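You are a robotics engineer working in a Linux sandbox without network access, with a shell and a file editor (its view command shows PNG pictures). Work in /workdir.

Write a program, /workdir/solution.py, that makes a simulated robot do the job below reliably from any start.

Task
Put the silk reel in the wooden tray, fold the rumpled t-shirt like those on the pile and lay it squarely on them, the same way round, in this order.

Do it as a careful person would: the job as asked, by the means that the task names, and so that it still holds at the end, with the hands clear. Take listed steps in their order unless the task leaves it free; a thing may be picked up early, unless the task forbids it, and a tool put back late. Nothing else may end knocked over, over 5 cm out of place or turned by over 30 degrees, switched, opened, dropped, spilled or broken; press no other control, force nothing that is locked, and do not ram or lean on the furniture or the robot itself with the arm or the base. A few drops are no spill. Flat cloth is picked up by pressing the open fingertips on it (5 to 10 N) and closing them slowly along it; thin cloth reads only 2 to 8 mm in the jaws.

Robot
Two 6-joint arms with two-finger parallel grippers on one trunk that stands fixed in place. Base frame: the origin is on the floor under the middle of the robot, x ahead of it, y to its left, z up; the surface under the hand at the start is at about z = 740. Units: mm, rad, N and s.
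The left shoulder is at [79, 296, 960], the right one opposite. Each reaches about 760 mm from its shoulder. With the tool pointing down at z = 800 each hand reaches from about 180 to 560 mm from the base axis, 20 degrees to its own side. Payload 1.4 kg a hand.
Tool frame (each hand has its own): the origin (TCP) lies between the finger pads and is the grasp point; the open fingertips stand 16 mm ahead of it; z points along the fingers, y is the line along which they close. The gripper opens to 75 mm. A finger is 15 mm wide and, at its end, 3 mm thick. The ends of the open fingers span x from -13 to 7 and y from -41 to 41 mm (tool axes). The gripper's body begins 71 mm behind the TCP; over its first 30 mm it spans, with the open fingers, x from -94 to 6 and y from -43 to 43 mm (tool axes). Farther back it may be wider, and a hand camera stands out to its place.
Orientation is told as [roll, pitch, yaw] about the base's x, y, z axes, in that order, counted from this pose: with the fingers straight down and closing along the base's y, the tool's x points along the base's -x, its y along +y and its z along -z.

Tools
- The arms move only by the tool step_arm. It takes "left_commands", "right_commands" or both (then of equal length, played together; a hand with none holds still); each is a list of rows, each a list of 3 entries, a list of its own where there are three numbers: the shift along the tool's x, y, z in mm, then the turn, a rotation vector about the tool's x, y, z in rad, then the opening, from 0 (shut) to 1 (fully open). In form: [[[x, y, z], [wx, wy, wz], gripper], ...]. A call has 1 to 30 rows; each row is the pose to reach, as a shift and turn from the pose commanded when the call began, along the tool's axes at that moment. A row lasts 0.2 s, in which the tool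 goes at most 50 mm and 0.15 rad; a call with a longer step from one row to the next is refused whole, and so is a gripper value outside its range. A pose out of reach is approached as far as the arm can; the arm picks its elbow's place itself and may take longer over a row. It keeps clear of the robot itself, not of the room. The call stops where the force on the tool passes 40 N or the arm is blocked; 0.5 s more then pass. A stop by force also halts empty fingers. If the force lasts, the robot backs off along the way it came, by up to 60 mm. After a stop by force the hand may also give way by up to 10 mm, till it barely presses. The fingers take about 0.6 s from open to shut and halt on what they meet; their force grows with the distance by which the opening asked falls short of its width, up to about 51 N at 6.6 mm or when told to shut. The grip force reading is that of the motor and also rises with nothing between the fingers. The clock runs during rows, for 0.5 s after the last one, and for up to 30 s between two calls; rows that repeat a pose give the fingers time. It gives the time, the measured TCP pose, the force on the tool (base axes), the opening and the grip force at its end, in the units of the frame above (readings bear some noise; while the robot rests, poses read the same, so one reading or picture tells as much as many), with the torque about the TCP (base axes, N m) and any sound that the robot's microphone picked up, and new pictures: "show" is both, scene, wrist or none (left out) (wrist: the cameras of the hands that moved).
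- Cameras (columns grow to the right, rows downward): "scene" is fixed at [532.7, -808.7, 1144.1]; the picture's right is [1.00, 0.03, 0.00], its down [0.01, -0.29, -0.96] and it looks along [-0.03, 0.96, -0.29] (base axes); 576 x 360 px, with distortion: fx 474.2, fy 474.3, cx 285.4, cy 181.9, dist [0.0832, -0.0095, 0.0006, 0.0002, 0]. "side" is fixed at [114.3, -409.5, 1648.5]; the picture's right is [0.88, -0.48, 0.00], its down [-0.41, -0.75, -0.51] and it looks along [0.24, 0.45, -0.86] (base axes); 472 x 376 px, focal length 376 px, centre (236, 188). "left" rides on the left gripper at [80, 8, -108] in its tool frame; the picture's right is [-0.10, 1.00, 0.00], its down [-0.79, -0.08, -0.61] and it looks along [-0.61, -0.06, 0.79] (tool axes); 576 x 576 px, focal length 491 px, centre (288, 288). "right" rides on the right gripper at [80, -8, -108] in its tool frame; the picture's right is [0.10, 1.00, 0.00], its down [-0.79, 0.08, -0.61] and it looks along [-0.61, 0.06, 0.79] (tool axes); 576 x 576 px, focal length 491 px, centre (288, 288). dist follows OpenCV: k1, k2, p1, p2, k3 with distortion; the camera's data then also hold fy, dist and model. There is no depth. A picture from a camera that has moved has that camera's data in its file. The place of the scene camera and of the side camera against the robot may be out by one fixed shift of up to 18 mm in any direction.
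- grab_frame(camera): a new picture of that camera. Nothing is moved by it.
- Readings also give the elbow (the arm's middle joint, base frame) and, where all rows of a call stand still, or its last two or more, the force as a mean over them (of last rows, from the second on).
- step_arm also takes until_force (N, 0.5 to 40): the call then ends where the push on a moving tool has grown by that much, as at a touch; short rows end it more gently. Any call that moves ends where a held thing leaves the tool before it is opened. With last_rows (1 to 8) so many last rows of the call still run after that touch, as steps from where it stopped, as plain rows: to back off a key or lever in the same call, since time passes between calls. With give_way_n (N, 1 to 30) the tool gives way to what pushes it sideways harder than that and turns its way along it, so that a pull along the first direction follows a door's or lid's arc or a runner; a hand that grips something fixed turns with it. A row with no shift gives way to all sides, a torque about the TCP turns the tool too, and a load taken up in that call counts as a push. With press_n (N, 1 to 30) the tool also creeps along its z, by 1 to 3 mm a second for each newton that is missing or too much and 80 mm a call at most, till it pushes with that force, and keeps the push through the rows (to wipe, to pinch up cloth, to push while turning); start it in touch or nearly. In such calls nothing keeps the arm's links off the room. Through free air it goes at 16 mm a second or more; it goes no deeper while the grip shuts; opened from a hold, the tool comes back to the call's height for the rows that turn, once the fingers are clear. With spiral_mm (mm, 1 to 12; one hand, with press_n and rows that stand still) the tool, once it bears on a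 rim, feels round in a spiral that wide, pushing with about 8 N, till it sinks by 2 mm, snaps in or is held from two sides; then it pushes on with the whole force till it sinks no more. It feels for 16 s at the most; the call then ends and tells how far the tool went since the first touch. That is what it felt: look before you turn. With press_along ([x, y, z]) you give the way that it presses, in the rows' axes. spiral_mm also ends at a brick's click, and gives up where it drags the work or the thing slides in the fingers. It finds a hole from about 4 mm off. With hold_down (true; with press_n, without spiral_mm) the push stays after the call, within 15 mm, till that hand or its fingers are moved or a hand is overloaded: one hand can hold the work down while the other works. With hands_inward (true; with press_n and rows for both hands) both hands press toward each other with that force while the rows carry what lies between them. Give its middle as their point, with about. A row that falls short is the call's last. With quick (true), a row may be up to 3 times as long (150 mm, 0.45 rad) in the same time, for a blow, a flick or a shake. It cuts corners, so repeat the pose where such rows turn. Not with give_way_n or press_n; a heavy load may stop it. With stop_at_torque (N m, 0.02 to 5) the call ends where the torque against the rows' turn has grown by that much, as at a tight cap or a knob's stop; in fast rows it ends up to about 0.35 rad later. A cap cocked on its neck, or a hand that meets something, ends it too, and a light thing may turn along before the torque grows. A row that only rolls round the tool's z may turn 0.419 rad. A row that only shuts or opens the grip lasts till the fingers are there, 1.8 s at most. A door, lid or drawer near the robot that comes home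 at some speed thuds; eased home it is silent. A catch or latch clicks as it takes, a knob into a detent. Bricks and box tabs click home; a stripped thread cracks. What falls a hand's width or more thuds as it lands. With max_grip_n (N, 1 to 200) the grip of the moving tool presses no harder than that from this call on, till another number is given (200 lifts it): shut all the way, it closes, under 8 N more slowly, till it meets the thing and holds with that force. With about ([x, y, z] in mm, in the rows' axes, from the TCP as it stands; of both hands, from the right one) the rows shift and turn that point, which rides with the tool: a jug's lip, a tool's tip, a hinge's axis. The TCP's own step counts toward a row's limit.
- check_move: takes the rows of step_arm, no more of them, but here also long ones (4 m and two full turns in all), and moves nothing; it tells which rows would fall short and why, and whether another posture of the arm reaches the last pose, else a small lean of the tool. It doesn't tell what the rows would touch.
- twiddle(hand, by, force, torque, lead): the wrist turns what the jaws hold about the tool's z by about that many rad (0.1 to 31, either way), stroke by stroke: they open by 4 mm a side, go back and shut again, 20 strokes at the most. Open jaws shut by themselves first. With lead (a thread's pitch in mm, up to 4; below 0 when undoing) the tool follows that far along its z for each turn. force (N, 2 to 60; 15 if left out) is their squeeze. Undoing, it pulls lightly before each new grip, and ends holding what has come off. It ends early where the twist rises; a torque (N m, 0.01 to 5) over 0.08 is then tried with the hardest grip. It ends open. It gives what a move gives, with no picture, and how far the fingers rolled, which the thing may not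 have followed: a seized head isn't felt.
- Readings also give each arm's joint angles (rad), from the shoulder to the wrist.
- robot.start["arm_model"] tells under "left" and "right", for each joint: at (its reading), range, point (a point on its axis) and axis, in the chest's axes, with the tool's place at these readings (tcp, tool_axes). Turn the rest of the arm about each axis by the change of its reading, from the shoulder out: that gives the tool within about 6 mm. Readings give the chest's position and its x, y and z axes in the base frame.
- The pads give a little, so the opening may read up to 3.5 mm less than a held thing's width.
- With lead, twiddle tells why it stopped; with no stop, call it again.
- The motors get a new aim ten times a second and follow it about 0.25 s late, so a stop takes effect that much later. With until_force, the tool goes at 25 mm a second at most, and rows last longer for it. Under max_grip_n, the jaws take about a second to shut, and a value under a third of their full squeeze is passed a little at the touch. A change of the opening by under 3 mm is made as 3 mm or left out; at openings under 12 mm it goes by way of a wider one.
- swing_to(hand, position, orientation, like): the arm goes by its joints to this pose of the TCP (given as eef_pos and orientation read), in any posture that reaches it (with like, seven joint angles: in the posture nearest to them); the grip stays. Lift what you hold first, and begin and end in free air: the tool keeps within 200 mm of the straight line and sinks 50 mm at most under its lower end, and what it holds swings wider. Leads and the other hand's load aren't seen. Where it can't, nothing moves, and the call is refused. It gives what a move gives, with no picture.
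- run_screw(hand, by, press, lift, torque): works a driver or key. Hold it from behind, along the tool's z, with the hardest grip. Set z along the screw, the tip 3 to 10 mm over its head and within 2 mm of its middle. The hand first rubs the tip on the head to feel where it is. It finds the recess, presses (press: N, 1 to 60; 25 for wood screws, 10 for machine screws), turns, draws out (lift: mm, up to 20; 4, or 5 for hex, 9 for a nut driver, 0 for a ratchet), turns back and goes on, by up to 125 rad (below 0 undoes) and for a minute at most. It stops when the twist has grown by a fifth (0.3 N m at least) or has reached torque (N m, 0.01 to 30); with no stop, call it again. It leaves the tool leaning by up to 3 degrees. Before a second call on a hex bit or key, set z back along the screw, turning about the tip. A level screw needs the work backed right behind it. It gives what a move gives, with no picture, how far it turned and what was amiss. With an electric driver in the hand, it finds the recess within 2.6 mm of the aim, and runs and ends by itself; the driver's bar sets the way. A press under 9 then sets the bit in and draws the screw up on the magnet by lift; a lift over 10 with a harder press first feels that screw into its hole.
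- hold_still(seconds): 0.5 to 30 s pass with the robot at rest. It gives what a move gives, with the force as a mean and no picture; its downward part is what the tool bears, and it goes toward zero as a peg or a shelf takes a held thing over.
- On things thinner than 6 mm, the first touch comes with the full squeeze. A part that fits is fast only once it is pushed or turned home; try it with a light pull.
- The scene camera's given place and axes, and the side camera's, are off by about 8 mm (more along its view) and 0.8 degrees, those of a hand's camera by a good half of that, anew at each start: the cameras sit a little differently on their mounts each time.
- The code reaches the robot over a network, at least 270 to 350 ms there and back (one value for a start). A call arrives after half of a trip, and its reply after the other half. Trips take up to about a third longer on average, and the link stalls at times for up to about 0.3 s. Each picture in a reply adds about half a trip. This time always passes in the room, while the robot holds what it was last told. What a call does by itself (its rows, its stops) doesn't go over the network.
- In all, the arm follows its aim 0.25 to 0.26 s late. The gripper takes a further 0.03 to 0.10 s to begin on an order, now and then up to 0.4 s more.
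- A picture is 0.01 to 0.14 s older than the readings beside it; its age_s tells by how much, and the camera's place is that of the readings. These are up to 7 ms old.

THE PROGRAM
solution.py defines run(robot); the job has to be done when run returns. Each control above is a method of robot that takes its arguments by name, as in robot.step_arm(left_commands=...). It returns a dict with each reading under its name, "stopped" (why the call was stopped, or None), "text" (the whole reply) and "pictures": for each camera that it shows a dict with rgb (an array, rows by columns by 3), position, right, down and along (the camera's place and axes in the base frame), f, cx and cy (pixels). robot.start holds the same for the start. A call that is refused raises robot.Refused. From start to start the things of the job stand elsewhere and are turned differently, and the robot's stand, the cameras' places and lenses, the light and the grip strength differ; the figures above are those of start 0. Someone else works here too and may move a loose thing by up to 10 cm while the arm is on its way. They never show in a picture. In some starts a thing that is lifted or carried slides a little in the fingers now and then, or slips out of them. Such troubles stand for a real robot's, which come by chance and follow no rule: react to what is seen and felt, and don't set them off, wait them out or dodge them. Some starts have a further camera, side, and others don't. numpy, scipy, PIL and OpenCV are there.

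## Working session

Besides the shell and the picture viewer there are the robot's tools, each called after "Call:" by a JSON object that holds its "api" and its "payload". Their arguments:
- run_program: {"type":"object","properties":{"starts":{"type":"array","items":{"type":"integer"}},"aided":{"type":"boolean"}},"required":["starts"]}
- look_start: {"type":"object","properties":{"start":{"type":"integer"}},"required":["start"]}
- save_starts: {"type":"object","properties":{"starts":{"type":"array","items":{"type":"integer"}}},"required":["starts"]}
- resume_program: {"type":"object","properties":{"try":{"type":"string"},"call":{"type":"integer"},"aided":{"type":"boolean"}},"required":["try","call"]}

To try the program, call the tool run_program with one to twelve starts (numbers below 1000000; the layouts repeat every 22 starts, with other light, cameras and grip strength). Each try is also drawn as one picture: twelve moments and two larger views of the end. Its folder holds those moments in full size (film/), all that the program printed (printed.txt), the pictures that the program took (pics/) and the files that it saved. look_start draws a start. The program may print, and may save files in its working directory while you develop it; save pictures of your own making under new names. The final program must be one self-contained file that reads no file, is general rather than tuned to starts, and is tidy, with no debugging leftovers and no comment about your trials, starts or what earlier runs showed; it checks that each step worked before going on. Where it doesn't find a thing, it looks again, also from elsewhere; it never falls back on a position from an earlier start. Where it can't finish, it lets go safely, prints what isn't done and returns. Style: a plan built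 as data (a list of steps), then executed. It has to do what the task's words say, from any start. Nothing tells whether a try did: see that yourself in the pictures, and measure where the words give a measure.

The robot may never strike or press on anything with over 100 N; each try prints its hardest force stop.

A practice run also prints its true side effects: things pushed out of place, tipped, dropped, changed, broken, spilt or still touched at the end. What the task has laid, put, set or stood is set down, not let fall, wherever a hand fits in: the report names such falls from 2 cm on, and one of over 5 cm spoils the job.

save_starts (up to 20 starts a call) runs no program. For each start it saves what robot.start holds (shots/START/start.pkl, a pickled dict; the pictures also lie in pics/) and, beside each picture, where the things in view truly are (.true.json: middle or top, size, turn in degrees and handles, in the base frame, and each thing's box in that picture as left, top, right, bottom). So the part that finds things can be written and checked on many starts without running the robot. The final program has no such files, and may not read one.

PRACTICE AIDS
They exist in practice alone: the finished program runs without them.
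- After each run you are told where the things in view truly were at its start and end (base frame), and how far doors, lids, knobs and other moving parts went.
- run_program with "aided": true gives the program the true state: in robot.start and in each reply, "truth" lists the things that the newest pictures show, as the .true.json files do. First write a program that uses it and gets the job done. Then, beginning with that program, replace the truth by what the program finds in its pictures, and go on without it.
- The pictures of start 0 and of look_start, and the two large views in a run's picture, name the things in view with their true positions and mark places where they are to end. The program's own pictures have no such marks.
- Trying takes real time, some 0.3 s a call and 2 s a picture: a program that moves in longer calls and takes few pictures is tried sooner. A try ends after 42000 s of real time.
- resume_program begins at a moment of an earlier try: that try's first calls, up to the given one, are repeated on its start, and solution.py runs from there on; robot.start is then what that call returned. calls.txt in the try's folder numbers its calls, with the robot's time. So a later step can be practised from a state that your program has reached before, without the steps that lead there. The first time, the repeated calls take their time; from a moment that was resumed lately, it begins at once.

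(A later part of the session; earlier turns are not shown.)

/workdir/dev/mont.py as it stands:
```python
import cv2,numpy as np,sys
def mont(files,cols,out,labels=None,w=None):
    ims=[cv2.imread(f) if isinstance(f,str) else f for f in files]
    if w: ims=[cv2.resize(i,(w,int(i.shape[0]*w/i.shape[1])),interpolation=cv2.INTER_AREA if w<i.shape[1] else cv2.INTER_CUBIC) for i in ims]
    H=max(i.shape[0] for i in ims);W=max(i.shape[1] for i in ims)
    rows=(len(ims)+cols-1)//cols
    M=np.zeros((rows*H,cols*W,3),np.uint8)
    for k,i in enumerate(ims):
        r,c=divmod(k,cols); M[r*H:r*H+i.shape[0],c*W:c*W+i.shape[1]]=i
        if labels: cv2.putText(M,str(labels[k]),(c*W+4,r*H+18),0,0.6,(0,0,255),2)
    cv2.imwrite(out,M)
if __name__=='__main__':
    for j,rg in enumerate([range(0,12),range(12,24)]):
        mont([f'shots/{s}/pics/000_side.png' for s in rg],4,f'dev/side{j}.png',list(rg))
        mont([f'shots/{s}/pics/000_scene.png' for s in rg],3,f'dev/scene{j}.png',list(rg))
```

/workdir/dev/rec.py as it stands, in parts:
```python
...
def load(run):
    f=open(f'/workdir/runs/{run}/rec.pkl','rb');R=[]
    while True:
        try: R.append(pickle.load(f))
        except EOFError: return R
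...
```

```bash
cd /workdir/dev; cat exp12.py; echo ------; cat exp11.py; cat mm.py zs.py
```

```text
# B kind, shoulder pinch (inset, opening), D (closing angle, inset, opening, force)
VARIANTS = {9: ('tip', (10, 36), (90, 8, 44, 9)), 31: ('mid', (6, 32), (45, 12, 44, 9)), 53: ('third', (14, 40), (0, 12, 44, 9)), 75: ('gather', (10, 36), (90, 16, 50, 9)),
            16: ('mid', (2, 32), (90, 2, 36, 9)), 38: ('third', (10, 36), (45, 18, 54, 10)), 60: ('tip', (14, 40), (0, 4, 40, 9)),
            4: ('tip', (6, 32), (90, 8, 44, 9)), 26: ('mid', (10, 36), (45, 12, 44, 9)), 48: ('third', (6, 32), (90, 12, 44, 6)), 8: ('mid', (10, 36), (90, 8, 44, 9)), 21: ('third', (10, 36), (90, 8, 44, 9))}
def truth_in(tap, F, label):
    T = tap.thing('rumpled')[0]; log('  ', label, 'hemL hemR sleeveR sleeveL neck', F.of(T['own_corners'] + [T['neck']]).round().astype(int).tolist(), 'top', T['top_z'])
def step_a(tap, rig, obstacles):
    pu, span = 102, 372
    T = tap.thing('rumpled')[0]; c = np.array(T['own_corners'])
    views = survey(rig); m = TableMap(views); F = strip_place(rig, obstacles)
    out = min(outlines(m.cloth)[:2], key=lambda o: norm(o.mean(0) - T['centre'][:2]))
    tipc, e1, e2 = corner_near(out, c[2])
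    edge, _ = walk(out, tipc, 1 if e1[0] > e2[0] else -1, 192 - (pu - 92) * 1.1)
    axis = heading(edge - tipc) - np.radians(57.7)
    p, hem, seam = corner_near(out, c[1])
    if hem[0] > seam[0]: hem, seam = seam, hem
    station = {'right': Goal(at_height(edge - 18 * direction(axis), 0), axis, 0, LEVEL), 'left': Goal(at_height(p + (156 - pu) * hem + 35 * seam, 0), heading(seam), 0, LEVEL)}
    pinch(rig, station, label='A')
    def line(G, u, h, s=span): return {'right': Goal(at_height(G.at(s / 2, u), h), G.phi, 0, CARRY), 'left': Goal(at_height(G.at(-s / 2, u), h), G.phi, 0, CARRY)}
    mid = (station['left'].p + station['right'].p)[:2] / 2; phi0 = heading(station['right'].p - station['left'].p); hang = F.at(0, -262)
    turn = [line(Frame(mid + (hang - mid) * s ** 2 + np.array([50, -40]) * np.sin(np.pi * s), phi0 + (F.phi - phi0) * s), 0, h, span - 10) for s, h in ((0.03, 270), (.15, 375), (.3, 375), (.45, 375), (.6, 375), (.8, 375), (1, 375))]
    rig.move(lifted(station, 110, CARRY), *turn, rest=3, speed=160); where(rig, 'hang')
    rig.move(line(F, -260, 350), line(F, -192, 290), line(F, -70, 190), line(F, 30, 90), line(F, 75, 28), line(F, 88, 8), speed=120); where(rig, 'down')
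    release(rig, HANDS)
    views = scan(rig, F, ((-160, -90), (170, 40)), ((130, -150), (-120, 50)), ((0, -90), (20, 160))); m, out = cloth_near(tap, views, F.c, 'a', 4); tap.snap('a', ('scene',))
    L, text = extent(out, F.c, F.phi); log('laid', text); truth_in(tap, F, 'a')
    edge = np.polyfit(*L[(L[:, 1] > 55) & (np.abs(L[:, 0]) < 170)].T, 1); log('edge', edge * [100, 1])
    return Frame(F.at(0, edge[1] - 92), F.phi + edge[0]), out
def step_b(tap, rig, F, out, kind):
    along, across = F.M; L = F.of(out)
    sleeve = L[(L[:, 1] < -175) & (L[:, 0] > -60)]
    tip, low, corner = (F.at(*P[np.argmax(P @ d)]) for P, d in ((sleeve, (.25, -1)), (sleeve, (-1, -.25)), (L, (-1, -1))))
    cuff = unit(low - tip); inward = np.array([-cuff[1], cuff[0]]); inward *= np.sign(inward @ across); log('tip', F.of(tip), 'low', F.of(low), 'corner', F.of(corner))
    xy, closing, opening = {'tip': (tip - 3 * along + 16 * across, across, 32), 'mid': (tip + 50 * cuff + 10 * inward, inward, 32), 'third': (tip + 33 * cuff + 8 * inward, inward, 32),
                            'gather': (tip + 48 * cuff + 14 * inward, cuff, 50)}[kind]
    hem = corner + 18 * along + 10 * across
    station = {'right': Goal(at_height(xy, 0), facing('right', xy, heading(closing)), 0, LEVEL), 'left': Goal(at_height(hem, 0), facing('left', hem, heading(across)), 0, LEVEL)}
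    pinch(rig, station, {'left': 32, 'right': opening}, label='B')
    fold_over(rig, station, across, F.at(0, -94) @ across, 28, 16); tap.snap('b0', ('scene',))
    let_go(rig, HANDS, across, 30)
    views = scan(rig, F, ((-160, -40), (170, 40)), ((150, -60), (-120, 50)), ((0, -40), (20, 180))); m, out = cloth_near(tap, views, F.c, 'b', 8); tap.snap('b', ('scene',))
    L, text = extent(out, F.c, F.phi); log('strip', text); truth_in(tap, F, 'b')
    return L
def step_c(tap, rig, F, L, inset, opening, target=-80):
    along, across = F.M
    hem = np.median(L[(L[:, 0] < L[:, 0].min() + 25) & (np.abs(L[:, 1]) < 60), 0]); C = end_corners(L, 1, 60); log('shoulders', C, 'hem', hem)
    station = {k: corner_goal(k, F, c, 1, -SIDE[k], 0, inset) for k, c in C.items()}
    pinch(rig, station, opening, 8, top=14, label='S')
    a0 = np.mean([F.of(g.p)[0] for g in station.values()]); length = a0 - opening / 2 - hem
    def hold(a, h, tilt=0): return {k: g._replace(p=at_height(g.p[:2] + (a - a0) * along, h), slack=CARRY, tilt=tilt) for k, g in station.items()}
    far = target + length - 55; end = target + 12; log('drag to', far, 'length', length)
    rig.move(hold(a0, 40), hold(a0 + (far - a0) * .3, 110), hold(far, 130), speed=100, rest=1); where(rig, 'dragged'); tap.snap('c1', ('scene',)); truth_in(tap, F, 'dragged')
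    rig.move(*[hold(far + (end - far) * s, h, .4 * s) for s, h in ((.15, 150), (.35, 155), (.55, 135), (.75, 95), (.9, 55), (1, 22))], speed=100, show='wrist'); where(rig, 'folded'); tap.snap('c2', ('scene',)); truth_in(tap, F, 'folded')
    let_go(rig, HANDS, -along, 18)
    F = Frame(F.at(target + 110, 0), F.phi)
    views = scan(rig, F, ((-70, -60), (70, 90)), ((70, -90), (-70, 60))); m, out = cloth_near(tap, views, F.c, 'c', 14); tap.snap('c', ('scene',))
    L, text = extent(out, F.c, F.phi); log('half', text); truth_in(tap, F, 'c')
    return F, L
def step_d(tap, rig, F, L, pile, angle, inset, opening, force):
    along, across = F.M
    C = end_corners(L, -1, 60); u0 = (C['left'][1] + C['right'][1]) / 2; log('corners', C)
    fold = np.median(L[(L[:, 0] > L[:, 0].max() - 25) & (np.abs(L[:, 1] - u0) < 60), 0])
    station = {k: corner_goal(k, F, (c[0] + (14 if angle == 90 else 0), c[1]), -1, -SIDE[k], angle, inset) for k, c in C.items()}
    pinch(rig, station, opening, force, top=26, label='D')
    rel = {k: F.of(station[k].p) - [fold, u0] for k in HANDS}; length = -np.mean([r[0] for r in rel.values()]); c1 = F.at(fold - length, u0); log('held', rel)
    def hold(c, h, t=-np.pi, tilt=.3): return {k: Goal(at_height(Frame(c, t).at(rel[k][0] + length, rel[k][1]), h), station[k].yaw - F.phi + t, tilt, CARRY) for k in HANDS}
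    rig.move(hold(c1 + 10 * along, 60, F.phi), hold(c1 + 60 * along, 170, F.phi), hold(c1 + 100 * along, length + 75, F.phi), speed=120, rest=1); where(rig, 'hang'); tap.snap('d0', ('scene',))
    x0 = pile[0] - 114
    rig.move(hold((c1 + 100 * along + [x0 + 60, pile[1]]) / 2, length + 75), hold(np.array([x0 + 5, pile[1]]), length + 75), speed=150, rest=3); where(rig, 'over'); tap.snap('d1', ('scene',))
    length2 = length - opening / 2 * np.cos(np.radians(angle))
    rig.move(*[hold(np.array([x0 + x, pile[1]]), 42 + h) for x, h in ((5, length2), (.3 * length2, .85 * length2), (.7 * length2, .55 * length2), (.95 * length2, .25 * length2), (length2, 16))], speed=100); where(rig, 'laid')
    tap.snap('d2', ('scene',))
    let_go(rig, HANDS, np.array([1., 0]), 0, 36)
def run(robot):
    tap = Tap(robot); rig = Rig(tap); kind, C, D = VARIANTS[START]; log(VARIANTS[START])
    obstacles, pile = obstacles_true(tap)
    F, out = step_a(tap, rig, obstacles)
    L = step_b(tap, rig, F, out, kind)
    F, L = step_c(tap, rig, F, L, *C)
    step_d(tap, rig, F, L, pile, *D)
    views = rig.look({'left': viewpoint('left', 300, 0, 240), 'right': watch('right', pile + [70, 0], 240, -18, 50)}) [1:] + rig.look({'right': watch('right', pile - [70, 0], 230, -22, 50)})
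    cv2.imwrite('o_999_end.jpg', ortho(views, int(pile[0]) - 200, int(pile[0]) + 200, int(pile[1]) - 200, int(pile[1]) + 200, h=62, grid=0)); tap.snap('end', ('scene',))
    truth_in(tap, Frame(pile, 0), 'end'); log('box', (np.array(tap.thing('rumpled')[0]['corners'])[:, :2] - pile).tolist())
_run = run
def run(robot):
    import traceback
    try: _run(robot)
    except Exception: log(traceback.format_exc()[-1500:])
------
PLACES = {9: (-155, (440, -50)), 16: (-155, (440, -50)), 4: (-165, (450, 0)), 2: (-165, (450, 0))}
# A yaw offset, B kind, ending
VARIANTS = {9: (0, 'tip', 'CD'), 31: (45, 'mid', 'CD'), 53: (90, 'gather', 'CD'), 75: (0, 'z', 'E'), 97: (45, 'third', 'E'), 119: (135, 'mid', 'C2'),
            16: (0, 'gather', 'C2'), 38: (90, 'z', 'C2'), 60: (45, 'third', 'C2'), 4: (45, 'tip', 'C2'), 26: (90, 'mid', 'C2')}
class Frame:
    def __init__(s, c, phi): s.c, s.phi = np.array(c, float), phi; s.M = np.array([direction(phi), direction(phi + np.pi / 2)])
    def at(s, a, u): return s.c + np.array([a, u]) @ s.M
    def of(s, p): return (np.asarray(p)[..., :2] - s.c) @ s.M.T
def facing(hand, xy, closing, bias=0.0):
    """The yaw nearest to the arm's own heading at which the jaws close along a direction."""
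    az = azimuth(hand, xy) + bias; return az + wrap(2 * (closing - np.pi / 2 - az)) / 2
def fold_over(rig, station, normal, line, opening, h_end, rise=.65, speed=110):
    stations = []
    for s in np.linspace(0, np.pi, 7)[1:]:
        st = {}
        for k, g in station.items():
            rho = line - g.p[:2] @ normal; r = rho - opening / 2
            shift = rho - r * np.cos(s) - 10 * s / np.pi
            st[k] = g._replace(p=at_height(g.p[:2] + shift * normal, rise * r * np.sin(s) + 8 + (h_end - 8) * s / np.pi), slack=CARRY)
        stations.append(st)
    rig.move(lifted(station, 16, CARRY), *stations, speed=speed); where(rig, 'folded')
def let_go(rig, hands, normal, sweep=30, opening=28):
    rig.set_jaws(hands, [opening])
    st = {k: rig.arms[k].goal._replace(p=rig.arms[k].goal.p + [*(normal * sweep), 6]) for k in hands}
    rig.move(st, lifted(st, 70), speed=120)
def eye(k, p, level=0): return watch(k, p, 210 + level * .6, tilt=float(np.clip((reach(k, p) - 520) / 8, -18, 12)), level=level)
def scan(rig, F, *pairs, level=0):
    views = []
    for a, b in pairs: views += rig.look({'left': eye('left', F.at(*a), level), 'right': eye('right', F.at(*b), level)})
    return views
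def corner_goal(hand, F, corner, ends, sides, angle, inset, bias=0.0, h=0):
    """A pinch at a corner; ends and sides are the outward signs along and across."""
    t = np.radians(angle); out = np.array([ends * np.cos(t), sides * np.sin(t)])
    off = {0: (inset, 12), 90: (14, inset), 45: (inset * .7 + 5, inset * .7 + 5)}[angle]
    xy = F.at(corner[0] - ends * off[0], corner[1] - sides * off[1])
    return Goal(at_height(xy, h), facing(hand, xy, heading(out @ F.M), bias), 0.1, LEVEL)
def end_corners(L, ends, back):
    top = (ends * L[:, 0]).max(); sel = L[np.abs(ends * L[:, 0] - top + back) < 10, 1]
    return {k: (ends * (ends * L[np.abs(L[:, 1] - u - SIDE[k] * 16) < 5, 0]).max(), u) for k, u in (('left', sel.min()), ('right', sel.max()))}
def step_a(tap, rig, F, delta):
    pu, span = 102, 372
    T = tap.thing('rumpled')[0]; c = np.array(T['own_corners'])
    views = survey(rig); m = TableMap(views)
    out = min(outlines(m.cloth)[:2], key=lambda o: norm(o.mean(0) - T['centre'][:2]))
    tipc, e1, e2 = corner_near(out, c[2])
    edge, _ = walk(out, tipc, 1 if e1[0] > e2[0] else -1, 192 - (pu - 92) * 1.1)
    axis = heading(edge - tipc) - np.radians(57.7)
    p, hem, seam = corner_near(out, c[1])
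    if hem[0] > seam[0]: hem, seam = seam, hem
    station = {'right': Goal(at_height(edge - (22 if delta else 18) * direction(axis), 0), axis + np.radians(delta), 0, LEVEL), 'left': Goal(at_height(p + (156 - pu) * hem + 35 * seam, 0), heading(seam), 0, LEVEL)}
    pinch(rig, station, label='A')
    span -= 4 + 16 * abs(np.sin(np.radians(delta))) if delta else 0
    def line(G, u, h, s=span, lag=0): return {'right': Goal(at_height(G.at(s / 2, u), h), G.phi + np.radians(delta), 0, CARRY), 'left': Goal(at_height(G.at(-s / 2, u + lag), h), G.phi, 0, CARRY)}
    mid = (station['left'].p + station['right'].p)[:2] / 2; phi0 = heading(station['right'].p - station['left'].p); hang = F.at(0, -215) + [25, 0]
    turn = [line(Frame(mid + (hang - mid) * s ** 2 + [40 * np.sin(np.pi * s), -60 * np.sin(np.pi * s)], phi0 + (F.phi + .15 - phi0) * s), 0, h, span - 10) for s, h in ((0.03, 270), (.15, 375), (.3, 375), (.45, 375), (.6, 375), (.8, 375), (1, 375))]
    rig.move(lifted(station, 110, CARRY), *turn, rest=3, speed=160); where(rig, 'hang'); tap.snap('hang', ('scene',))
    rig.move(line(Frame(F.at(0, -220) + [15, 0], F.phi + .1), 0, 345), line(F, -160, 280), line(F, -60, 190), line(F, 30, 90), line(F, 75, 28), line(F, 88, 8), speed=120); where(rig, 'down')
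    release(rig, HANDS)
    views = scan(rig, F, ((-160, -90), (170, 40)), ((130, -150), (-160, 50)), ((0, -90), (20, 160))); m, out = cloth_near(tap, views, F.c, 'a', 4); tap.snap('a', ('scene',))
    L, text = extent(out, F.c, F.phi); log('laid', text)
    c = F.of(tap.thing('rumpled')[0]['own_corners']); log('corners', c.ravel(), 'neck', F.of(tap.thing('rumpled')[0]['neck']))
    edge = np.polyfit(*L[(L[:, 1] > 55) & (np.abs(L[:, 0]) < 170)].T, 1); log('edge', edge * [100, 1])
    return Frame(F.at(0, edge[1] - 92), F.phi + edge[0]), out
def step_b(tap, rig, F, out, kind):
    along, across = F.M; c = np.array(tap.thing('rumpled')[0]['own_corners'])[:, :2]
    tip, e1, e2 = corner_near(out, c[3], 25)
    cuff = e1 if e1 @ along < e2 @ along else e2; inward = np.array([-cuff[1], cuff[0]]); inward *= np.sign(inward @ across); log('tip', F.of(tip), 'cuff', cuff @ F.M.T)
    xy, closing, opening = {'tip': (tip + 3 * along + 16 * across, across, 32), 'mid': (tip + 50 * cuff + 12 * inward, inward, 32), 'third': (tip + 33 * cuff + 10 * inward, inward, 32),
                            'gather': (tip + 48 * cuff + 14 * inward, cuff, 50), 'z': (tip - 12 * along + 62 * across, across, 32)}[kind]
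    hem = c[0] + 18 * along + 10 * across
    station = {'right': Goal(at_height(xy, 0), facing('right', xy, heading(closing)), 0, LEVEL), 'left': Goal(at_height(hem, 0), facing('left', hem, heading(across)), 0, LEVEL)}
    pinch(rig, station, {'left': 32, 'right': opening}, label='B')
    fold_over(rig, station, across, F.at(0, -92) @ across, 24, 16); tap.snap('b0', ('scene',))
    let_go(rig, HANDS, across, 0 if kind == 'z' else 30)
    views = scan(rig, F, ((-160, -40), (170, 40)), ((150, -60), (-160, 50)), ((0, -40), (20, 180))); m, out = cloth_near(tap, views, F.c, 'b', 6); tap.snap('b', ('scene',))
    L, text = extent(out, F.c, F.phi); log('strip', text)
    return L
def lay_on_pile(tap, rig, hold, pile, length):
    x0 = pile[0] - 114
    rig.move(*[hold(np.array([x0 + x, pile[1]]), 42 + h) for x, h in ((5, length - 8), (.3 * length, .85 * length), (.7 * length, .55 * length), (.95 * length, .25 * length), (length, 24))], speed=100); where(rig, 'laid')
    tap.snap('d2', ('scene',))
    let_go(rig, HANDS, np.array([1., 0]), 20)
def ending_cd(tap, rig, F, L, pile, short=25):
    along, across = F.M
    hem = np.median(L[(L[:, 0] < L[:, 0].min() + 25) & (np.abs(L[:, 1]) < 60), 0]); top = L[:, 0].max()
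    station = {k: corner_goal(k, F, c, -1, -SIDE[k], 45 if k == 'left' else 90, 10) for k, c in end_corners(L, -1, 28).items()}
    pinch(rig, station, label='C', top=12)
    fold_over(rig, station, along, F.at((hem + top - short) / 2, 0) @ along, 8, 22); tap.snap('c0', ('scene',))
    let_go(rig, HANDS, along, 22)
    views = scan(rig, F, ((20, -60), (170, 80)), ((170, -80), (20, 60))); m, out = cloth_near(tap, views, F.at(110, 0), 'c', 10); tap.snap('c', ('scene',))
    L, text = extent(out, F.c, F.phi); log('half', text)
    C = end_corners(L, 1, 60); u0 = (C['left'][1] + C['right'][1]) / 2
    fold = np.median(L[(L[:, 0] < L[:, 0].min() + 25) & (np.abs(L[:, 1] - u0) < 60), 0])
    station = {k: corner_goal(k, F, c, 1, -SIDE[k], 0, 10) for k, c in C.items()}
    pinch(rig, station, 44, 9, top=20, label='D')
    rel = {k: F.of(station[k].p) - [fold, u0] for k in HANDS}; length = np.mean([r[0] for r in rel.values()]); c1 = F.at(fold + length, u0)
    def hold(c, h, t=-np.pi): return {k: Goal(at_height(Frame(c, t).at(rel[k][0] - length, rel[k][1]), h), station[k].yaw - F.phi + t, .2, CARRY) for k in HANDS}
    rig.move(hold(c1 - 10 * along, 60, F.phi), hold(c1 - 80 * along, 170, F.phi), hold(c1 - 130 * along, length + 70, F.phi), speed=120, rest=1); where(rig, 'hang'); tap.snap('d0', ('scene',))
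    x0 = pile[0] - 114
    rig.move(hold((c1 - 130 * along + [x0 + 60, pile[1]]) / 2, length + 70), hold(np.array([x0 + 5, pile[1]]), length + 70), speed=150, rest=3); where(rig, 'over'); tap.snap('d1', ('scene',))
    lay_on_pile(tap, rig, hold, pile, length - 22)
def by_shoulders(tap, rig, F, L):
    hem = np.median(L[(L[:, 0] < L[:, 0].min() + 25) & (np.abs(L[:, 1]) < 60), 0])
    C = end_corners(L, 1, 60); u0 = (C['left'][1] + C['right'][1]) / 2
    station = {k: corner_goal(k, F, c, 1, -SIDE[k], 0, 10) for k, c in C.items()}
    pinch(rig, station, 36, 8, top=14, label='S')
    rel = {k: F.of(station[k].p) - [hem, u0] for k in HANDS}; length = np.mean([r[0] for r in rel.values()]); c1 = F.at(hem + length, u0); log('held', rel)
    def hold(c, h, t=-np.pi): return {k: Goal(at_height(Frame(c, t).at(rel[k][0] - length, rel[k][1]), h), station[k].yaw - F.phi + t, .2, CARRY) for k in HANDS}
    return hold, c1, length - 16
def ending_e(tap, rig, F, L, pile):
    along, across = F.M; hold, c1, length = by_shoulders(tap, rig, F, L); x0 = pile[0] - 114; half = length / 2
    rig.move(hold(c1 - 5 * along, 60, F.phi), hold(c1 - 60 * along, 200, F.phi), hold(c1 - 150 * along, 360, F.phi), hold(c1 - 190 * along, length + 75, F.phi), speed=120, rest=1); where(rig, 'hang'); tap.snap('d0', ('scene',))
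    rig.move(hold(np.array([x0 + 235, pile[1]]), length + 75), speed=120, rest=3); where(rig, 'over'); tap.snap('d1', ('scene',))
    rig.move(*[hold(np.array([x0 + x, pile[1]]), 42 + h) for x, h in ((225, length + 15), (170, length - 30), (60, length - 130), (-5, half + 20))], speed=100); tap.snap('d15', ('scene',))
    lay_on_pile(tap, rig, hold, pile, half)
def ending_c2(tap, rig, F, L, pile):
    along, across = F.M; hold, c1, length = by_shoulders(tap, rig, F, L); half = length / 2
    x = max(c1[0] + 25, 270 if pile[0] < 360 else 300); c2 = c1 - along * (x - c1[0]) / -along[0]
    rig.move(hold(c1 - 3 * along, 50, F.phi), hold(c2, 150, F.phi), hold(c2 - 5 * along, half + 25, F.phi), speed=100, rest=1); where(rig, 'up'); tap.snap('c00', ('scene',))
    rig.move(*[hold(c2 - along * a, h, F.phi) for a, h in ((.35 * half + 10, .9 * half), (.7 * half + 15, .6 * half), (.95 * half + 20, .27 * half), (half + 24, 24))], speed=100); where(rig, 'folded'); tap.snap('c0', ('scene',))
    let_go(rig, HANDS, -along, 22)
    F = Frame(c2 - along * (half / 2 + 20), F.phi)
    views = scan(rig, F, ((-70, -60), (70, 90)), ((70, -90), (-70, 60))); m, out = cloth_near(tap, views, F.c, 'c', 10); tap.snap('c', ('scene',))
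    L, text = extent(out, F.c, F.phi); log('half', text)
    C = end_corners(L, -1, 60); u0 = (C['left'][1] + C['right'][1]) / 2
    fold = np.median(L[(L[:, 0] > L[:, 0].max() - 25) & (np.abs(L[:, 1] - u0) < 60), 0])
    angle = {119: 0, 16: 0, 38: 45, 60: 90, 4: 45, 26: 90}[START]
    station = {k: corner_goal(k, F, (c[0] + (10 if angle == 90 else 0), c[1]), -1, -SIDE[k], angle, 12) for k, c in C.items()}
    pinch(rig, station, 44, 9, top=20, label='D')
    rel = {k: F.of(station[k].p) - [fold, u0 ] for k in HANDS}; length = -np.mean([r[0] for r in rel.values()]); c1 = F.at(fold - length, u0); log('held', rel)
    def hold(c, h, t=-np.pi): return {k: Goal(at_height(Frame(c, t).at(rel[k][0] + length, rel[k][1]), h), station[k].yaw - F.phi + t, .2, CARRY) for k in HANDS}
    rig.move(hold(c1 + 10 * along, 60, F.phi), hold(c1 + 80 * along, 170, F.phi), hold(c1 + 130 * along, length + 70, F.phi), speed=120, rest=1); where(rig, 'hang'); tap.snap('d0', ('scene',))
    x0 = pile[0] - 114
    rig.move(hold((c1 + 130 * along + [x0 + 60, pile[1]]) / 2, length + 70), hold(np.array([x0 + 5, pile[1]]), length + 70), speed=150, rest=3); where(rig, 'over'); tap.snap('d1', ('scene',))
    lay_on_pile(tap, rig, hold, pile, length - (22, 12, 0)[angle // 45])
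def run(robot):
    tap = Tap(robot); rig = Rig(tap); delta, kind, ending = VARIANTS[START]; log(VARIANTS[START])
    phi, c = PLACES[START % 22]; obstacles, pile = true_obstacles(tap)
    F, out = step_a(tap, rig, Frame(c, np.radians(phi)), delta)
    L = step_b(tap, rig, F, out, kind)
    {'CD': ending_cd, 'E': ending_e, 'C2': ending_c2}[ending](tap, rig, F, L, pile)
    views = rig.look({'left': viewpoint('left', 300, 0, 240), 'right': watch('right', pile + [70, 0], 240, -18, 50)}) [1:] + rig.look({'right': watch('right', pile - [70, 0], 230, -22, 50)})
    cv2.imwrite('o_999_end.jpg', ortho(views, int(pile[0]) - 200, int(pile[0]) + 200, int(pile[1]) - 200, int(pile[1]) + 200, h=52, grid=0)); tap.snap('end', ('scene', 'side'))
_run = run
def run(robot):
    import traceback
    try: _run(robot)
    except Exception: log(traceback.format_exc()[-1500:])
import sys,glob,os
sys.path.insert(0,'/workdir/dev')
from mont import mont
# usage: mm.py RUN pattern cols width [out]
run,pat,cols,w=sys.argv[1],sys.argv[2],int(sys.argv[3]),int(sys.argv[4])
files=[];labels=[]
for d in sorted(glob.glob('/workdir/runs/%s_start*'%run),key=lambda d:int(d.split('start')[1])):
    for p in pat.split(','):
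        for f in sorted(glob.glob(d+'/'+p)):
            files.append(f);labels.append(d.split('start')[1]+' '+os.path.basename(f)[2:-4])
mont(files,cols,sys.argv[5] if len(sys.argv)>5 else '/workdir/dev/t.png',labels,w)
print(len(files))
# zoomed, upright crops of the ortho shots: zs.py RUN label [cols] [a0 a1 u0 u1]
import sys,glob,re,cv2,numpy as np
run,label=sys.argv[1:3];cols=int(sys.argv[3]);a0,a1,u0,u1=map(int,sys.argv[4:8]);k=float(sys.argv[8]) if len(sys.argv)>8 else 1
ims=[]
for d in sorted(glob.glob('/workdir/runs/%s_start*'%run),key=lambda d:int(d.split('start')[1])):
    t=open(d+'/log.txt').read();m=re.search(r'place (-?\d+)',t)
    for f in [f for l in label.split(',') for f in sorted(glob.glob(d+'/o_*_%s.jpg'%l))]:
        im=cv2.imread(f);phi=np.radians(float(m.group(1)));al=np.array([np.cos(phi),np.sin(phi)]);ac=np.array([-al[1],al[0]])
        A,U=np.meshgrid(np.arange(a1,a0,-1/k),np.arange(u1,u0,-1/k),indexing='ij');P=A[...,None]*al+U[...,None]*ac
        o=cv2.remap(im,(270-P[...,1]).astype('f4'),(270-P[...,0]).astype('f4'),cv2.INTER_CUBIC)
        cv2.putText(o,d.split('start')[1]+' '+re.sub(r"[ ']",'',t.split('\n')[0])[:34],(2,14),0,.45,(0,0,255),1);ims.append(o)
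ims+=[ims[0]*0]*(-len(ims)%cols)
cv2.imwrite('/workdir/dev/t.png',np.vstack([np.hstack(ims[i:i+cols]) for i in range(0,len(ims),cols)]))
```

View /workdir/start0/pics/000_side.png

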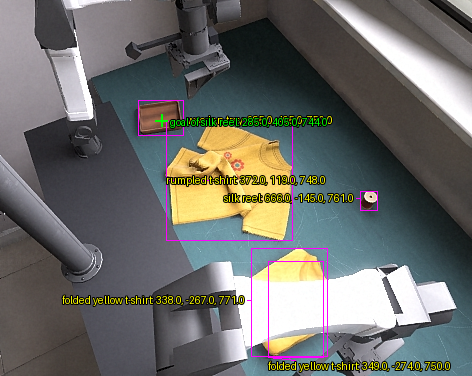

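View /workdir/dev/t.png

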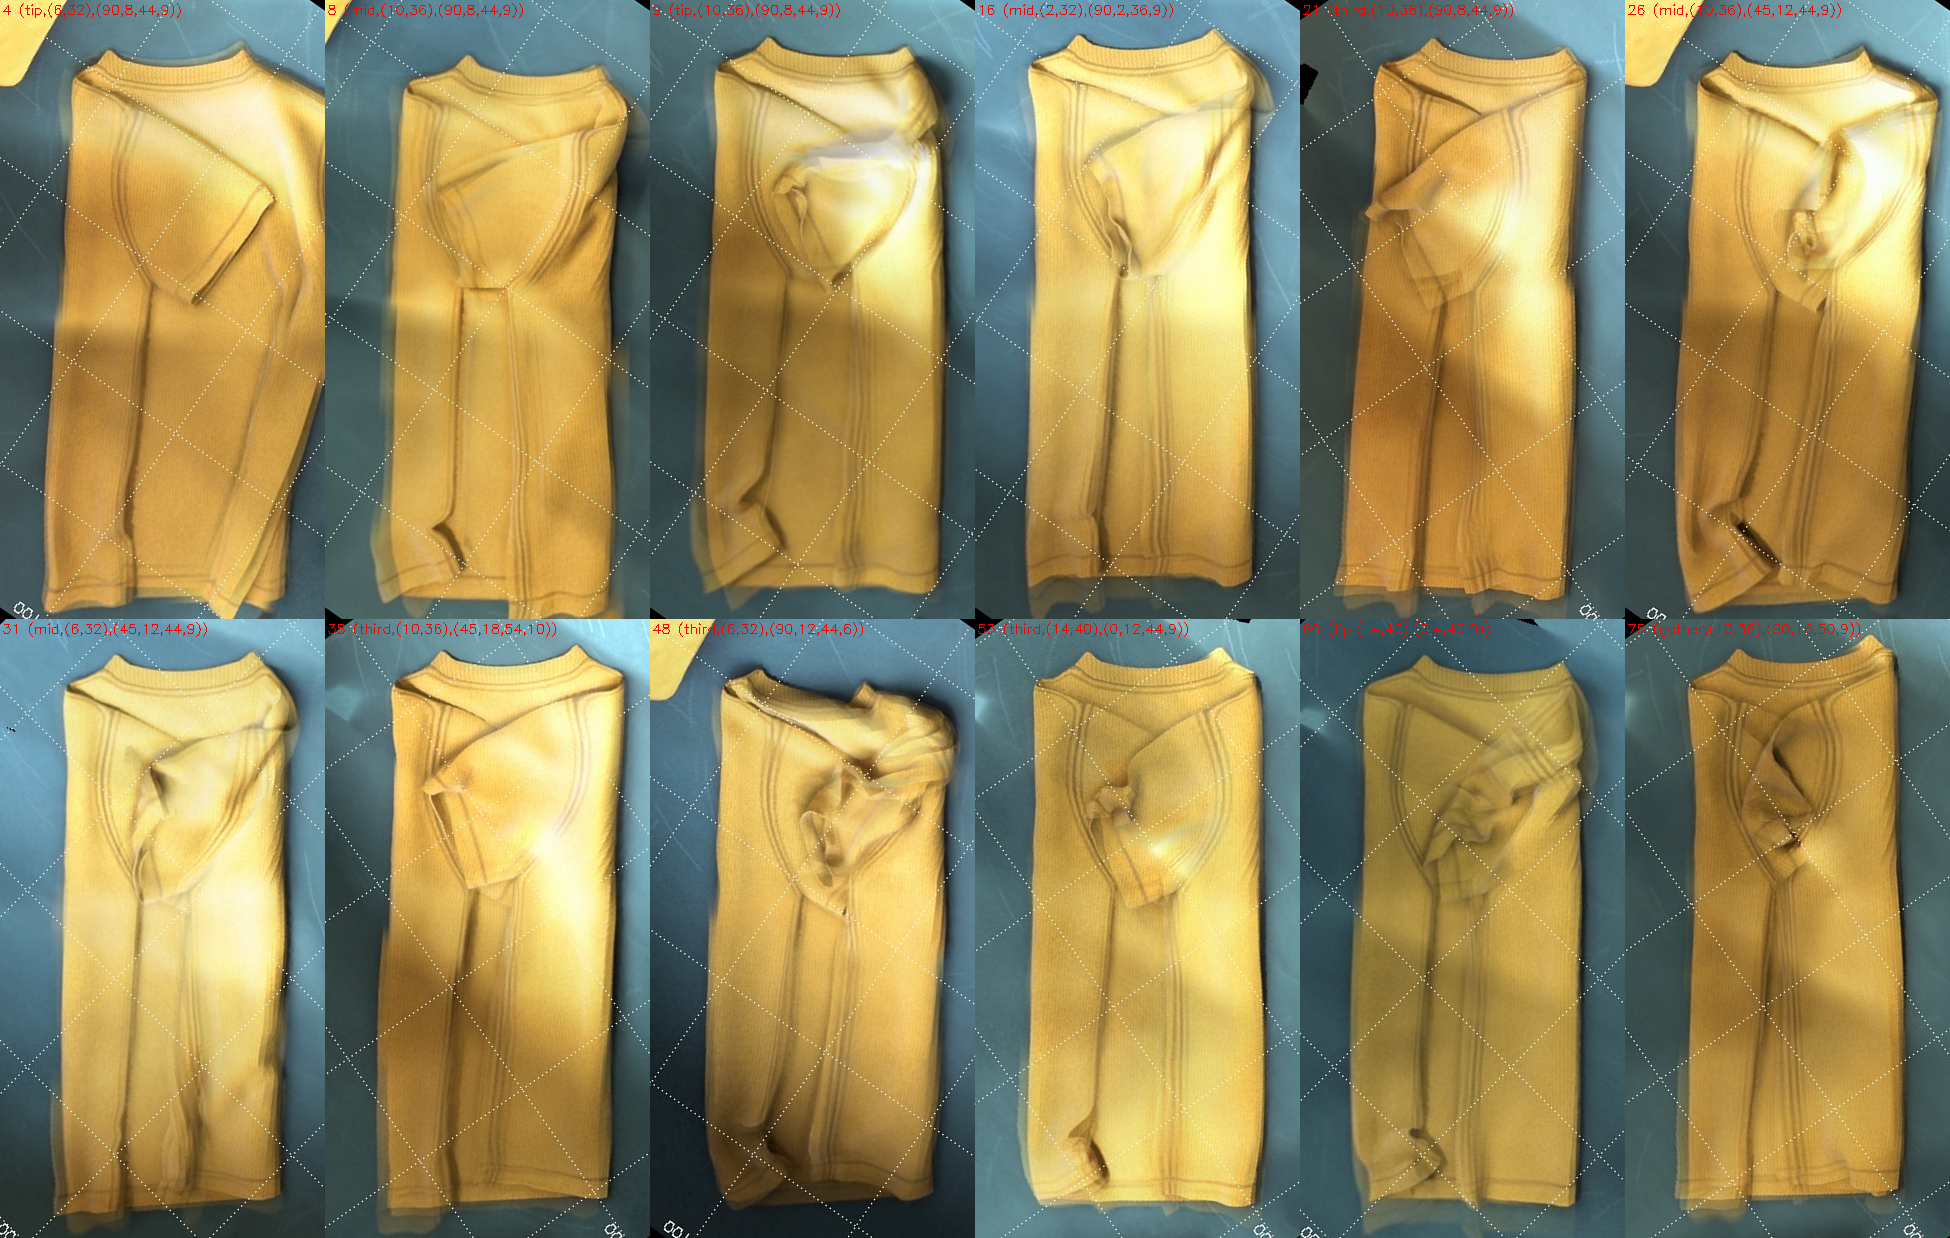

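```bash
cd /workdir/dev; ls ../runs | tail -40; python3 - <<'E'
import json
T=json.load(open('layouts.json'))
for k,v in T.items():
    print(k,'pile',[round(x) for x in v['folded']['centre'][:2]],'tray',[round(x) for x in v['wooden']['centre'][:2]],'reel',[round(x) for x in v['silk']['centre'][:2]],'neck',[round(x) for x in v['rumpled']['neck'][:2]],'hemR',[round(x) for x in v['rumpled']['own_corners'][1][:2]], 'slR',[round(x) for x in v['rumpled']['own_corners'][2][:2]])
print(T['0'])
E
```

```text
011_start21
011_start3
011_start37
011_start59
011_start81
011_start9
012_start119
012_start26
012_start31
012_start4
012_start48
012_start53
012_start70
012_start75
012_start9
012_start92
012_start97
013_start119
013_start16
013_start26
013_start31
013_start38
013_start4
013_start53
013_start60
013_start75
013_start9
013_start97
014_start16
014_start21
014_start26
014_start31
014_start38
014_start4
014_start48
014_start53
014_start60
014_start75
014_start8
014_start9
0 pile [338, -267] tray [285, 405] reel [666, -145] neck [547, 110] hemR [173, 49] slR [415, -121]
1 pile [338, -217] tray [288, 479] reel [574, -149] neck [555, 227] hemR [202, 91] slR [473, -26]
2 pile [338, -267] tray [375, 512] reel [514, -280] neck [559, 158] hemR [188, 79] slR [438, -79]
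3 pile [338, -367] tray [260, 352] reel [546, -187] neck [578, 77] hemR [238, -90] slR [519, -182]
4 pile [338, -267] tray [341, 524] reel [546, -260] neck [593, 118] hemR [220, 50] slR [465, -115]
5 pile [338, -267] tray [353, 463] reel [602, -231] neck [568, 161] hemR [197, 83] slR [446, -75]
6 pile [338, -267] tray [370, 437] reel [617, -86] neck [577, 181] hemR [220, 55] slR [489, -69]
7 pile [338, -267] tray [265, 396] reel [533, -244] neck [596, 141] hemR [222, 84] slR [462, -89]
8 pile [338, -217] tray [375, 476] reel [541, -316] neck [573, 189] hemR [214, 69] slR [479, -59]
9 pile [338, -417] tray [340, 280] reel [542, -431] neck [540, -35] hemR [167, -103] slR [412, -268]
10 pile [338, -267] tray [352, 465] reel [544, -71] neck [577, 167] hemR [221, 39] slR [490, -84]
11 pile [338, -217] tray [365, 481] reel [650, 27] neck [570, 223] hemR [215, 91] slR [484, -29]
12 pile [338, -317] tray [360, 470] reel [583, -178] neck [579, 115] hemR [230, -32] slR [505, -140]
13 pile [388, -467] tray [361, 220] reel [580, -335] neck [618, -55] hemR [244, -115] slR [485, -285]
14 pile [338, -317] tray [392, 457] reel [536, -225] neck [622, 66] hemR [251, -13] slR [501, -171]
15 pile [338, -367] tray [266, 271] reel [532, -309] neck [586, 55] hemR [216, -26] slR [467, -183]
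16 pile [338, -417] tray [349, 303] reel [577, -325] neck [599, -46] hemR [229, -127] slR [480, -284]
17 pile [388, -367] tray [341, 375] reel [583, -304] neck [632, 24] hemR [254, 4] slR [476, -191]
18 pile [388, -417] tray [355, 319] reel [581, -379] neck [628, -20] hemR [262, -118] slR [520, -263]
19 pile [388, -217] tray [401, 534] reel [572, -228] neck [607, 154] hemR [236, 77] slR [484, -82]
20 pile [388, -417] tray [333, 214] reel [573, -294] neck [618, 7] hemR [251, -89] slR [508, -235]
21 pile [388, -467] tray [424, 320] reel [589, -356] neck [665, -54] hemR [310, -188] slR [581, -306]
{'rumpled': {'name': 'rumpled t-shirt', 'centre': [372.0, 119.0, 748.0], 'corners': [[418.0, 322.0, 742.0], [173.0, 49.0, 742.0], [404.0, -126.0, 743.0], [565.0, 151.0, 749.0]], 'top_z': 794.0, 'own_corners': [[300.0, 270.0, 742.0], [173.0, 49.0, 742.0], [415.0, -121.0, 743.0], [429.0, 317.0, 741.0]], 'lies_open': 0.67, 'neck': [547.0, 110.0, 742.0], 'box': [0, 0, 391, 311]}, 'wooden': {'name': 'wooden tray', 'centre': [285.0, 405.0, 750.0], 'size': [110.0, 130.0, 20.0], 'yaw': -107.0, 'tilt': 0, 'foot_top_z': [740.0, 760.0], 'box': [415, 0, 576, 87]}, 'silk': {'name': 'silk reel', 'centre': [666.0, -145.0, 761.0], 'size': [33.0, 32.0, 42.0], 'yaw': -50.0, 'tilt': 0, 'foot_top_z': [740.0, 782.0], 'box': [0, 379, 11, 408]}, 'folded': {'name': 'folded yellow t-shirt', 'centre': [338.0, -267.0, 771.0], 'size': [189.0, 229.0, 21.0], 'yaw': -89.0, 'tilt': 0, 'foot_top_z': [761.0, 782.0]}}
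```

```bash
cd /workdir/dev; python3 mm.py '01[34]' 'o_*_c.jpg' 6 320; head -5 ../runs/014_start21/calls.txt; grep -c . ../runs/014_start21/calls.txt; tail -3 ../runs/014_start21/calls.txt; grep -v '^#' ../runs/014_start21/log.txt | cut -c1-200 | tail -30
```

```text
14
1 1.1 s swing_to
2 2.2 s swing_to
3 2.6 s check_move
4 5.1 s step_arm
5 5.9 s check_move
108
106 204.5 s check_move
107 206.4 s step_arm
108 207.2 s grab_frame
   down l off [ 0.  -1.4  6. ] ang [-113.   14.] w 3.2 r off [-2.1  3.1  0.9] ang [-95.   1.] w 3.6
37 CHECK left hand would fall short: row 16 (row 16: joint 4 at its end (1 is at the shoulder); short by 10.0 mm and 0.07 rad; no clear posture reaches the last pose from here; it does with the tool t
laid a -234..220 [-144 112] [-151 111] [-215 100] [-143 94]
   a hemL hemR sleeveR sleeveL neck [[-233, -163], [-226, 30], [113, -70], [100, -251], [196, -12]] top 761.0
edge [ -6.8 100.8]
tip [ 108.9 -245.1] low [  26.  -196.4] corner [-219.6 -165.8]
   touch B r off [-1.4 -2.3  1.1] ang [21.  0.] w 31.7 l off [-1.   1.4  2.1] ang [52.  1.] w 31.7
   B r off [-1.8 -1.6  1. ] ang [21.  0.] w 2.9 l off [ 3.9 -1.8  2. ] ang [52.  1.] w 5.0
   folded l off [-0.5  2.1  1.3] ang [52. 11.] w 2.2 r off [0.9 1.  2. ] ang [19.  6.] w 2.9
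strip a -230..219 [-95 85] [-94 87] [-84 88] [-81 87]
   b hemL hemR sleeveR sleeveL neck [[-223, -56], [-228, -1], [115, -80], [86, 60], [196, -19]] top 775.0
shoulders {'left': (np.float64(219.44793383091846), np.float64(-80.9273879555243)), 'right': (np.float64(202.08324379703322), np.float64(85.90327583473054))} hem -219.19438050080254
   touch S l off [-0.4  0.8  0.7] ang [-38.  34.] w 36.0 r off [-1.6 -0.6 -0.1] ang [-38. -12.] w 35.6
   S l off [-0.8  1.5  0.8] ang [-38.  33.] w 0.0 r off [2.  3.6 0.2] ang [-38. -12.] w 5.0
drag to 266.9599693147784 length 401.9599693147784
   dragged l off [ 0.2  3.  -8.7] ang [-40.  30.] w 0.0 r off [ 1.5  0.6 -2.8] ang [-42.  -5.] w 2.9
   dragged hemL hemR sleeveR sleeveL neck [[-107, -25], [-114, 26], [233, -34], [151, 51], [273, 30]] top 876.0
   folded l off [-2.2  1.4 -1.4] ang [-29.  39.] w 0.0 r off [-0.5 -1.8  2.3] ang [-26.  31.] w 2.9
   folded hemL hemR sleeveR sleeveL neck [[-123, -32], [-137, 20], [11, -12], [34, 0], [-32, 70]] top 793.0
half a -167..84 [-67 103] [-67 121] [-55 128] [-41 130]
   c hemL hemR sleeveR sleeveL neck [[-153, -32], [-166, 19], [-17, -13], [5, 0], [-57, 70]] top 792.0
corners {'left': (np.float64(-142.9089402554709), np.float64(-70.91238306138007)), 'right': (np.float64(-165.99641173085433), np.float64(116.85977784945759))}
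   touch D l off [-1.  -2.5  3.8] ang [71. -6.] w 43.6 r off [ 0.3 -3.  -0.5] ang [27. 51.] w 44.3
   D l off [11.3 -6.6  3.8] ang [71. -6.] w 6.8 r off [-4.1  3.9 -1.7] ang [28. 50.] w 0.0
held {'left': array([-188.4,  -85.9]), 'right': array([-211.5,   85.9])}
   hang l off [-0.4  0.3 -2.1] ang [50. 16.] w 6.5 r off [-0.2 -0.2  1.7] ang [50. 49.] w 0.0
   over l off [1.1 3.7 3.4] ang [-2. 32.] w 6.5 r off [-1.   1.2  1.5] ang [-6. 15.] w 0.0
   laid l off [-8.2  9.2  8.7] ang [-21.  78.] w 4.3 r off [0.7 0.7 1.4] ang [ 1. 18.] w 0.0
   end hemL hemR sleeveR sleeveL neck [[108, 79], [-36, 158], [-84, 111], [-82, 112], [-58, 199]] top 831.0
box [[-93.0, 205.0], [-120.0, 77.0], [108.0, 79.0], [108.0, 130.0]]
```

View /workdir/dev/t.png

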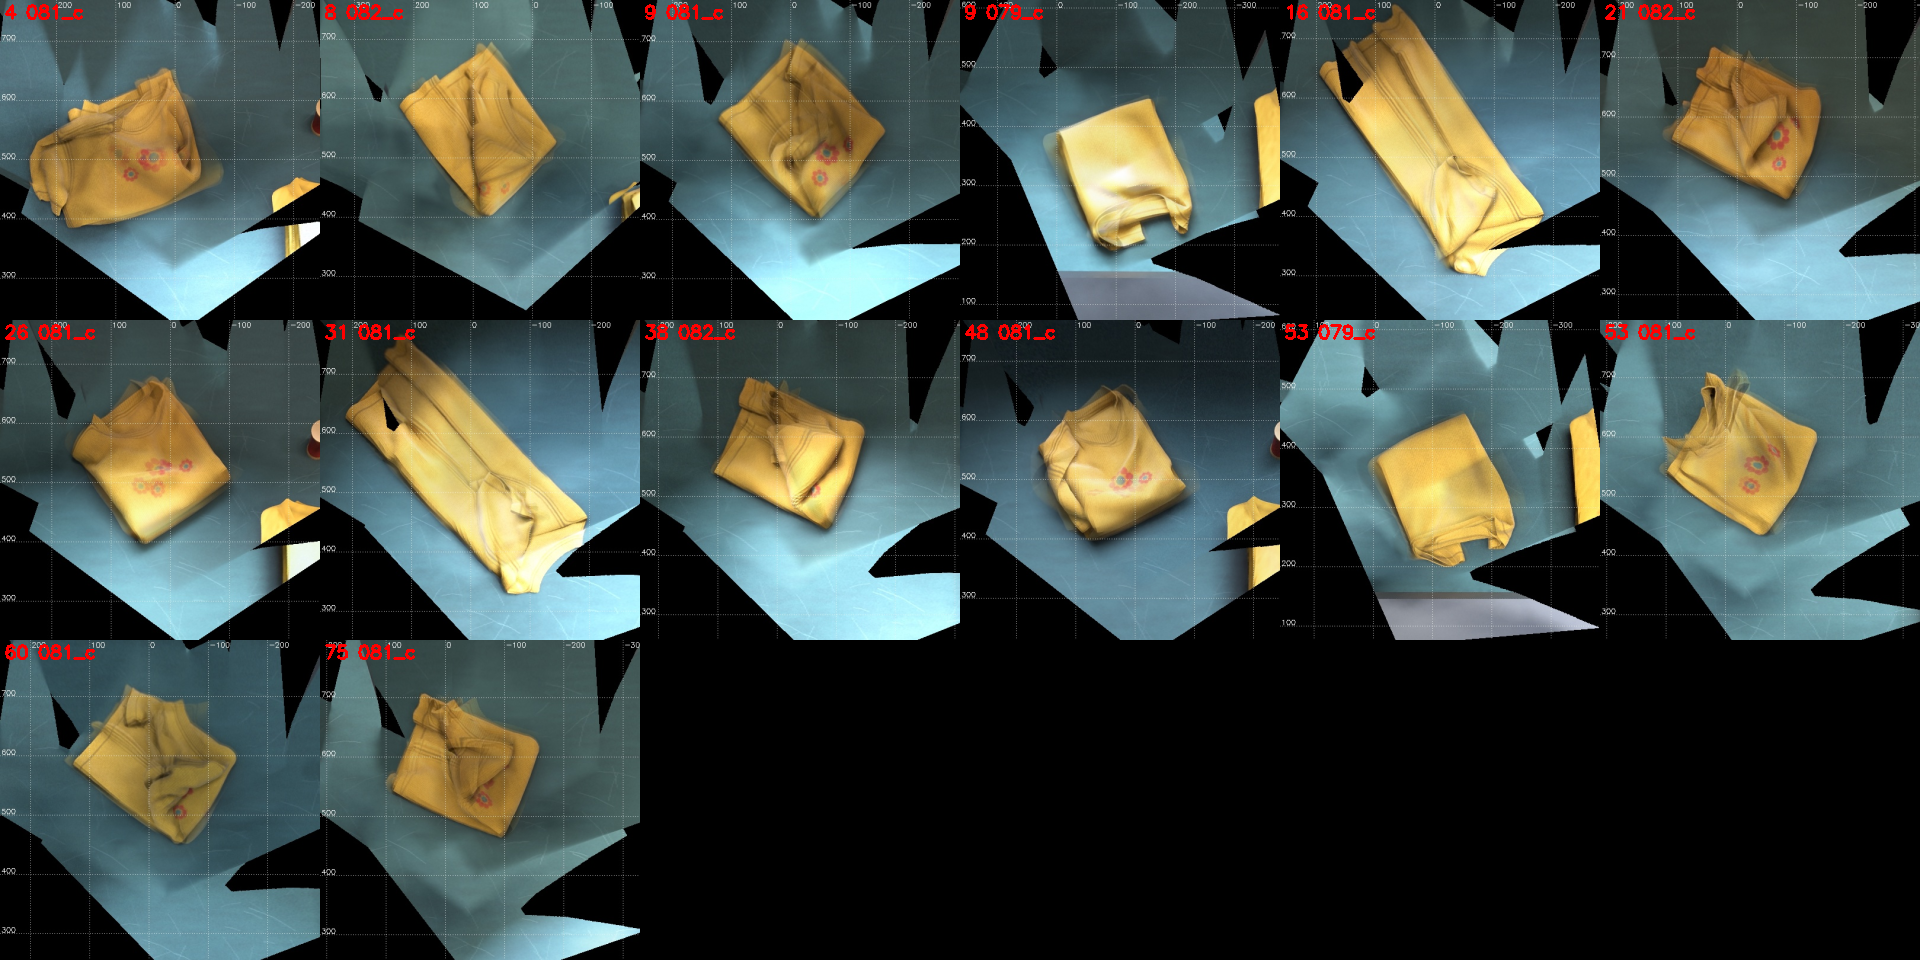

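```bash
cd /workdir/dev; python3 - <<'E'
import glob
from mont import mont
f=[];l=[]
for s in (26,53):
    for p in ('o_*_c.jpg','s_*_c1_*','s_*_c2_*','o_999_end.jpg'):
        for g in glob.glob('/workdir/runs/014_start%d/%s'%(s,p)): f.append(g);l.append('%d %s'%(s,g.split('/')[-1]))
mont(f,4,'t.png',l,480)
E
grep -v '^#' ../runs/014_start26/log.txt | cut -c1-200 | tail -22
```

```text
   folded l off [2.2 0.  1.4] ang [32. 28.] w 2.2 r off [-4.3 -2.5 -2.9] ang [2. 4.] w 1.9
strip a -237..216 [-97 74] [-99 89] [-102 85] [-106 91]
   b hemL hemR sleeveR sleeveL neck [[-200, -5], [-188, 14], [106, -67], [103, -22], [208, 9]] top 772.0
shoulders {'left': (np.float64(195.1552727698409), np.float64(-105.48855687149432)), 'right': (np.float64(199.65732120247142), np.float64(90.39796959755307))} hem -227.37377213252836
   touch S l off [ 1.4 -1.9  6.3] ang [-58.  21.] w 35.9 r off [1.7 4.1 1.9] ang [-57.  -4.] w 35.6
   S l off [9.4 1.9 6.4] ang [-57.  21.] w 1.9 r off [ 4.8  5.9 -0.6] ang [-57.  -4.] w 2.4
drag to 261.78006911868454 length 396.78006911868454
   dragged l off [ 1.5  0.5 -2. ] ang [-62.  22.] w 1.9 r off [1.1 0.3 1.4] ang [-57.  -5.] w 2.4
   dragged hemL hemR sleeveR sleeveL neck [[-55, 8], [-44, 29], [234, -56], [210, -19], [278, 16]] top 895.0
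   folded l off [-3.6 -0.1 -0.7] ang [-64.  44.] w 1.9 r off [0.5 2.9 2.1] ang [-62.  12.] w 2.2
   folded hemL hemR sleeveR sleeveL neck [[-70, 9], [-69, 36], [11, -45], [-9, -61], [-53, 20]] top 784.0
half a -153..79 [-87 90] [-100 99] [-93 103] [-91 105]
   c hemL hemR sleeveR sleeveL neck [[-99, 9], [-99, 34], [-18, -46], [-37, -62], [-127, 14]] top 780.0
corners {'left': (np.float64(-125.07079039734919), np.float64(-106.90690742366637)), 'right': (np.float64(-139.25278443463873), np.float64(94.53404887425158))}
   touch D l off [-0.6 -2.2  3.1] ang [5. 8.] w 43.7 r off [2.2 0.5 2.9] ang [51. 46.] w 44.0
   D l off [-1.7 -6.3  1.3] ang [5. 7.] w 3.0 r off [-3.4  5.2  1.8] ang [52. 46.] w 3.5
held {'left': array([-188.8,  -87.3]), 'right': array([-203. ,   87.3])}
   hang l off [ 3.3 -6.4  0.4] ang [-11.  21.] w 3.0 r off [-5.9  6.8 -6.6] ang [79. 41.] w 3.5
   over l off [-3.8 -7.8  1.1] ang [-52.  34.] w 3.0 r off [-0.5  6.8 -0.4] ang [34. 15.] w 3.2
   laid l off [ -3.8 -12.1   6.7] ang [-48.  31.] w 3.0 r off [-1.2  5.1  0.8] ang [40. 17.] w 3.2
   end hemL hemR sleeveR sleeveL neck [[19, 124], [40, 87], [-23, -110], [-54, 59], [64, -38]] top 828.0
box [[-23.0, 167.0], [-134.0, 101.0], [-86.0, -119.0], [71.0, -90.0]]
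```

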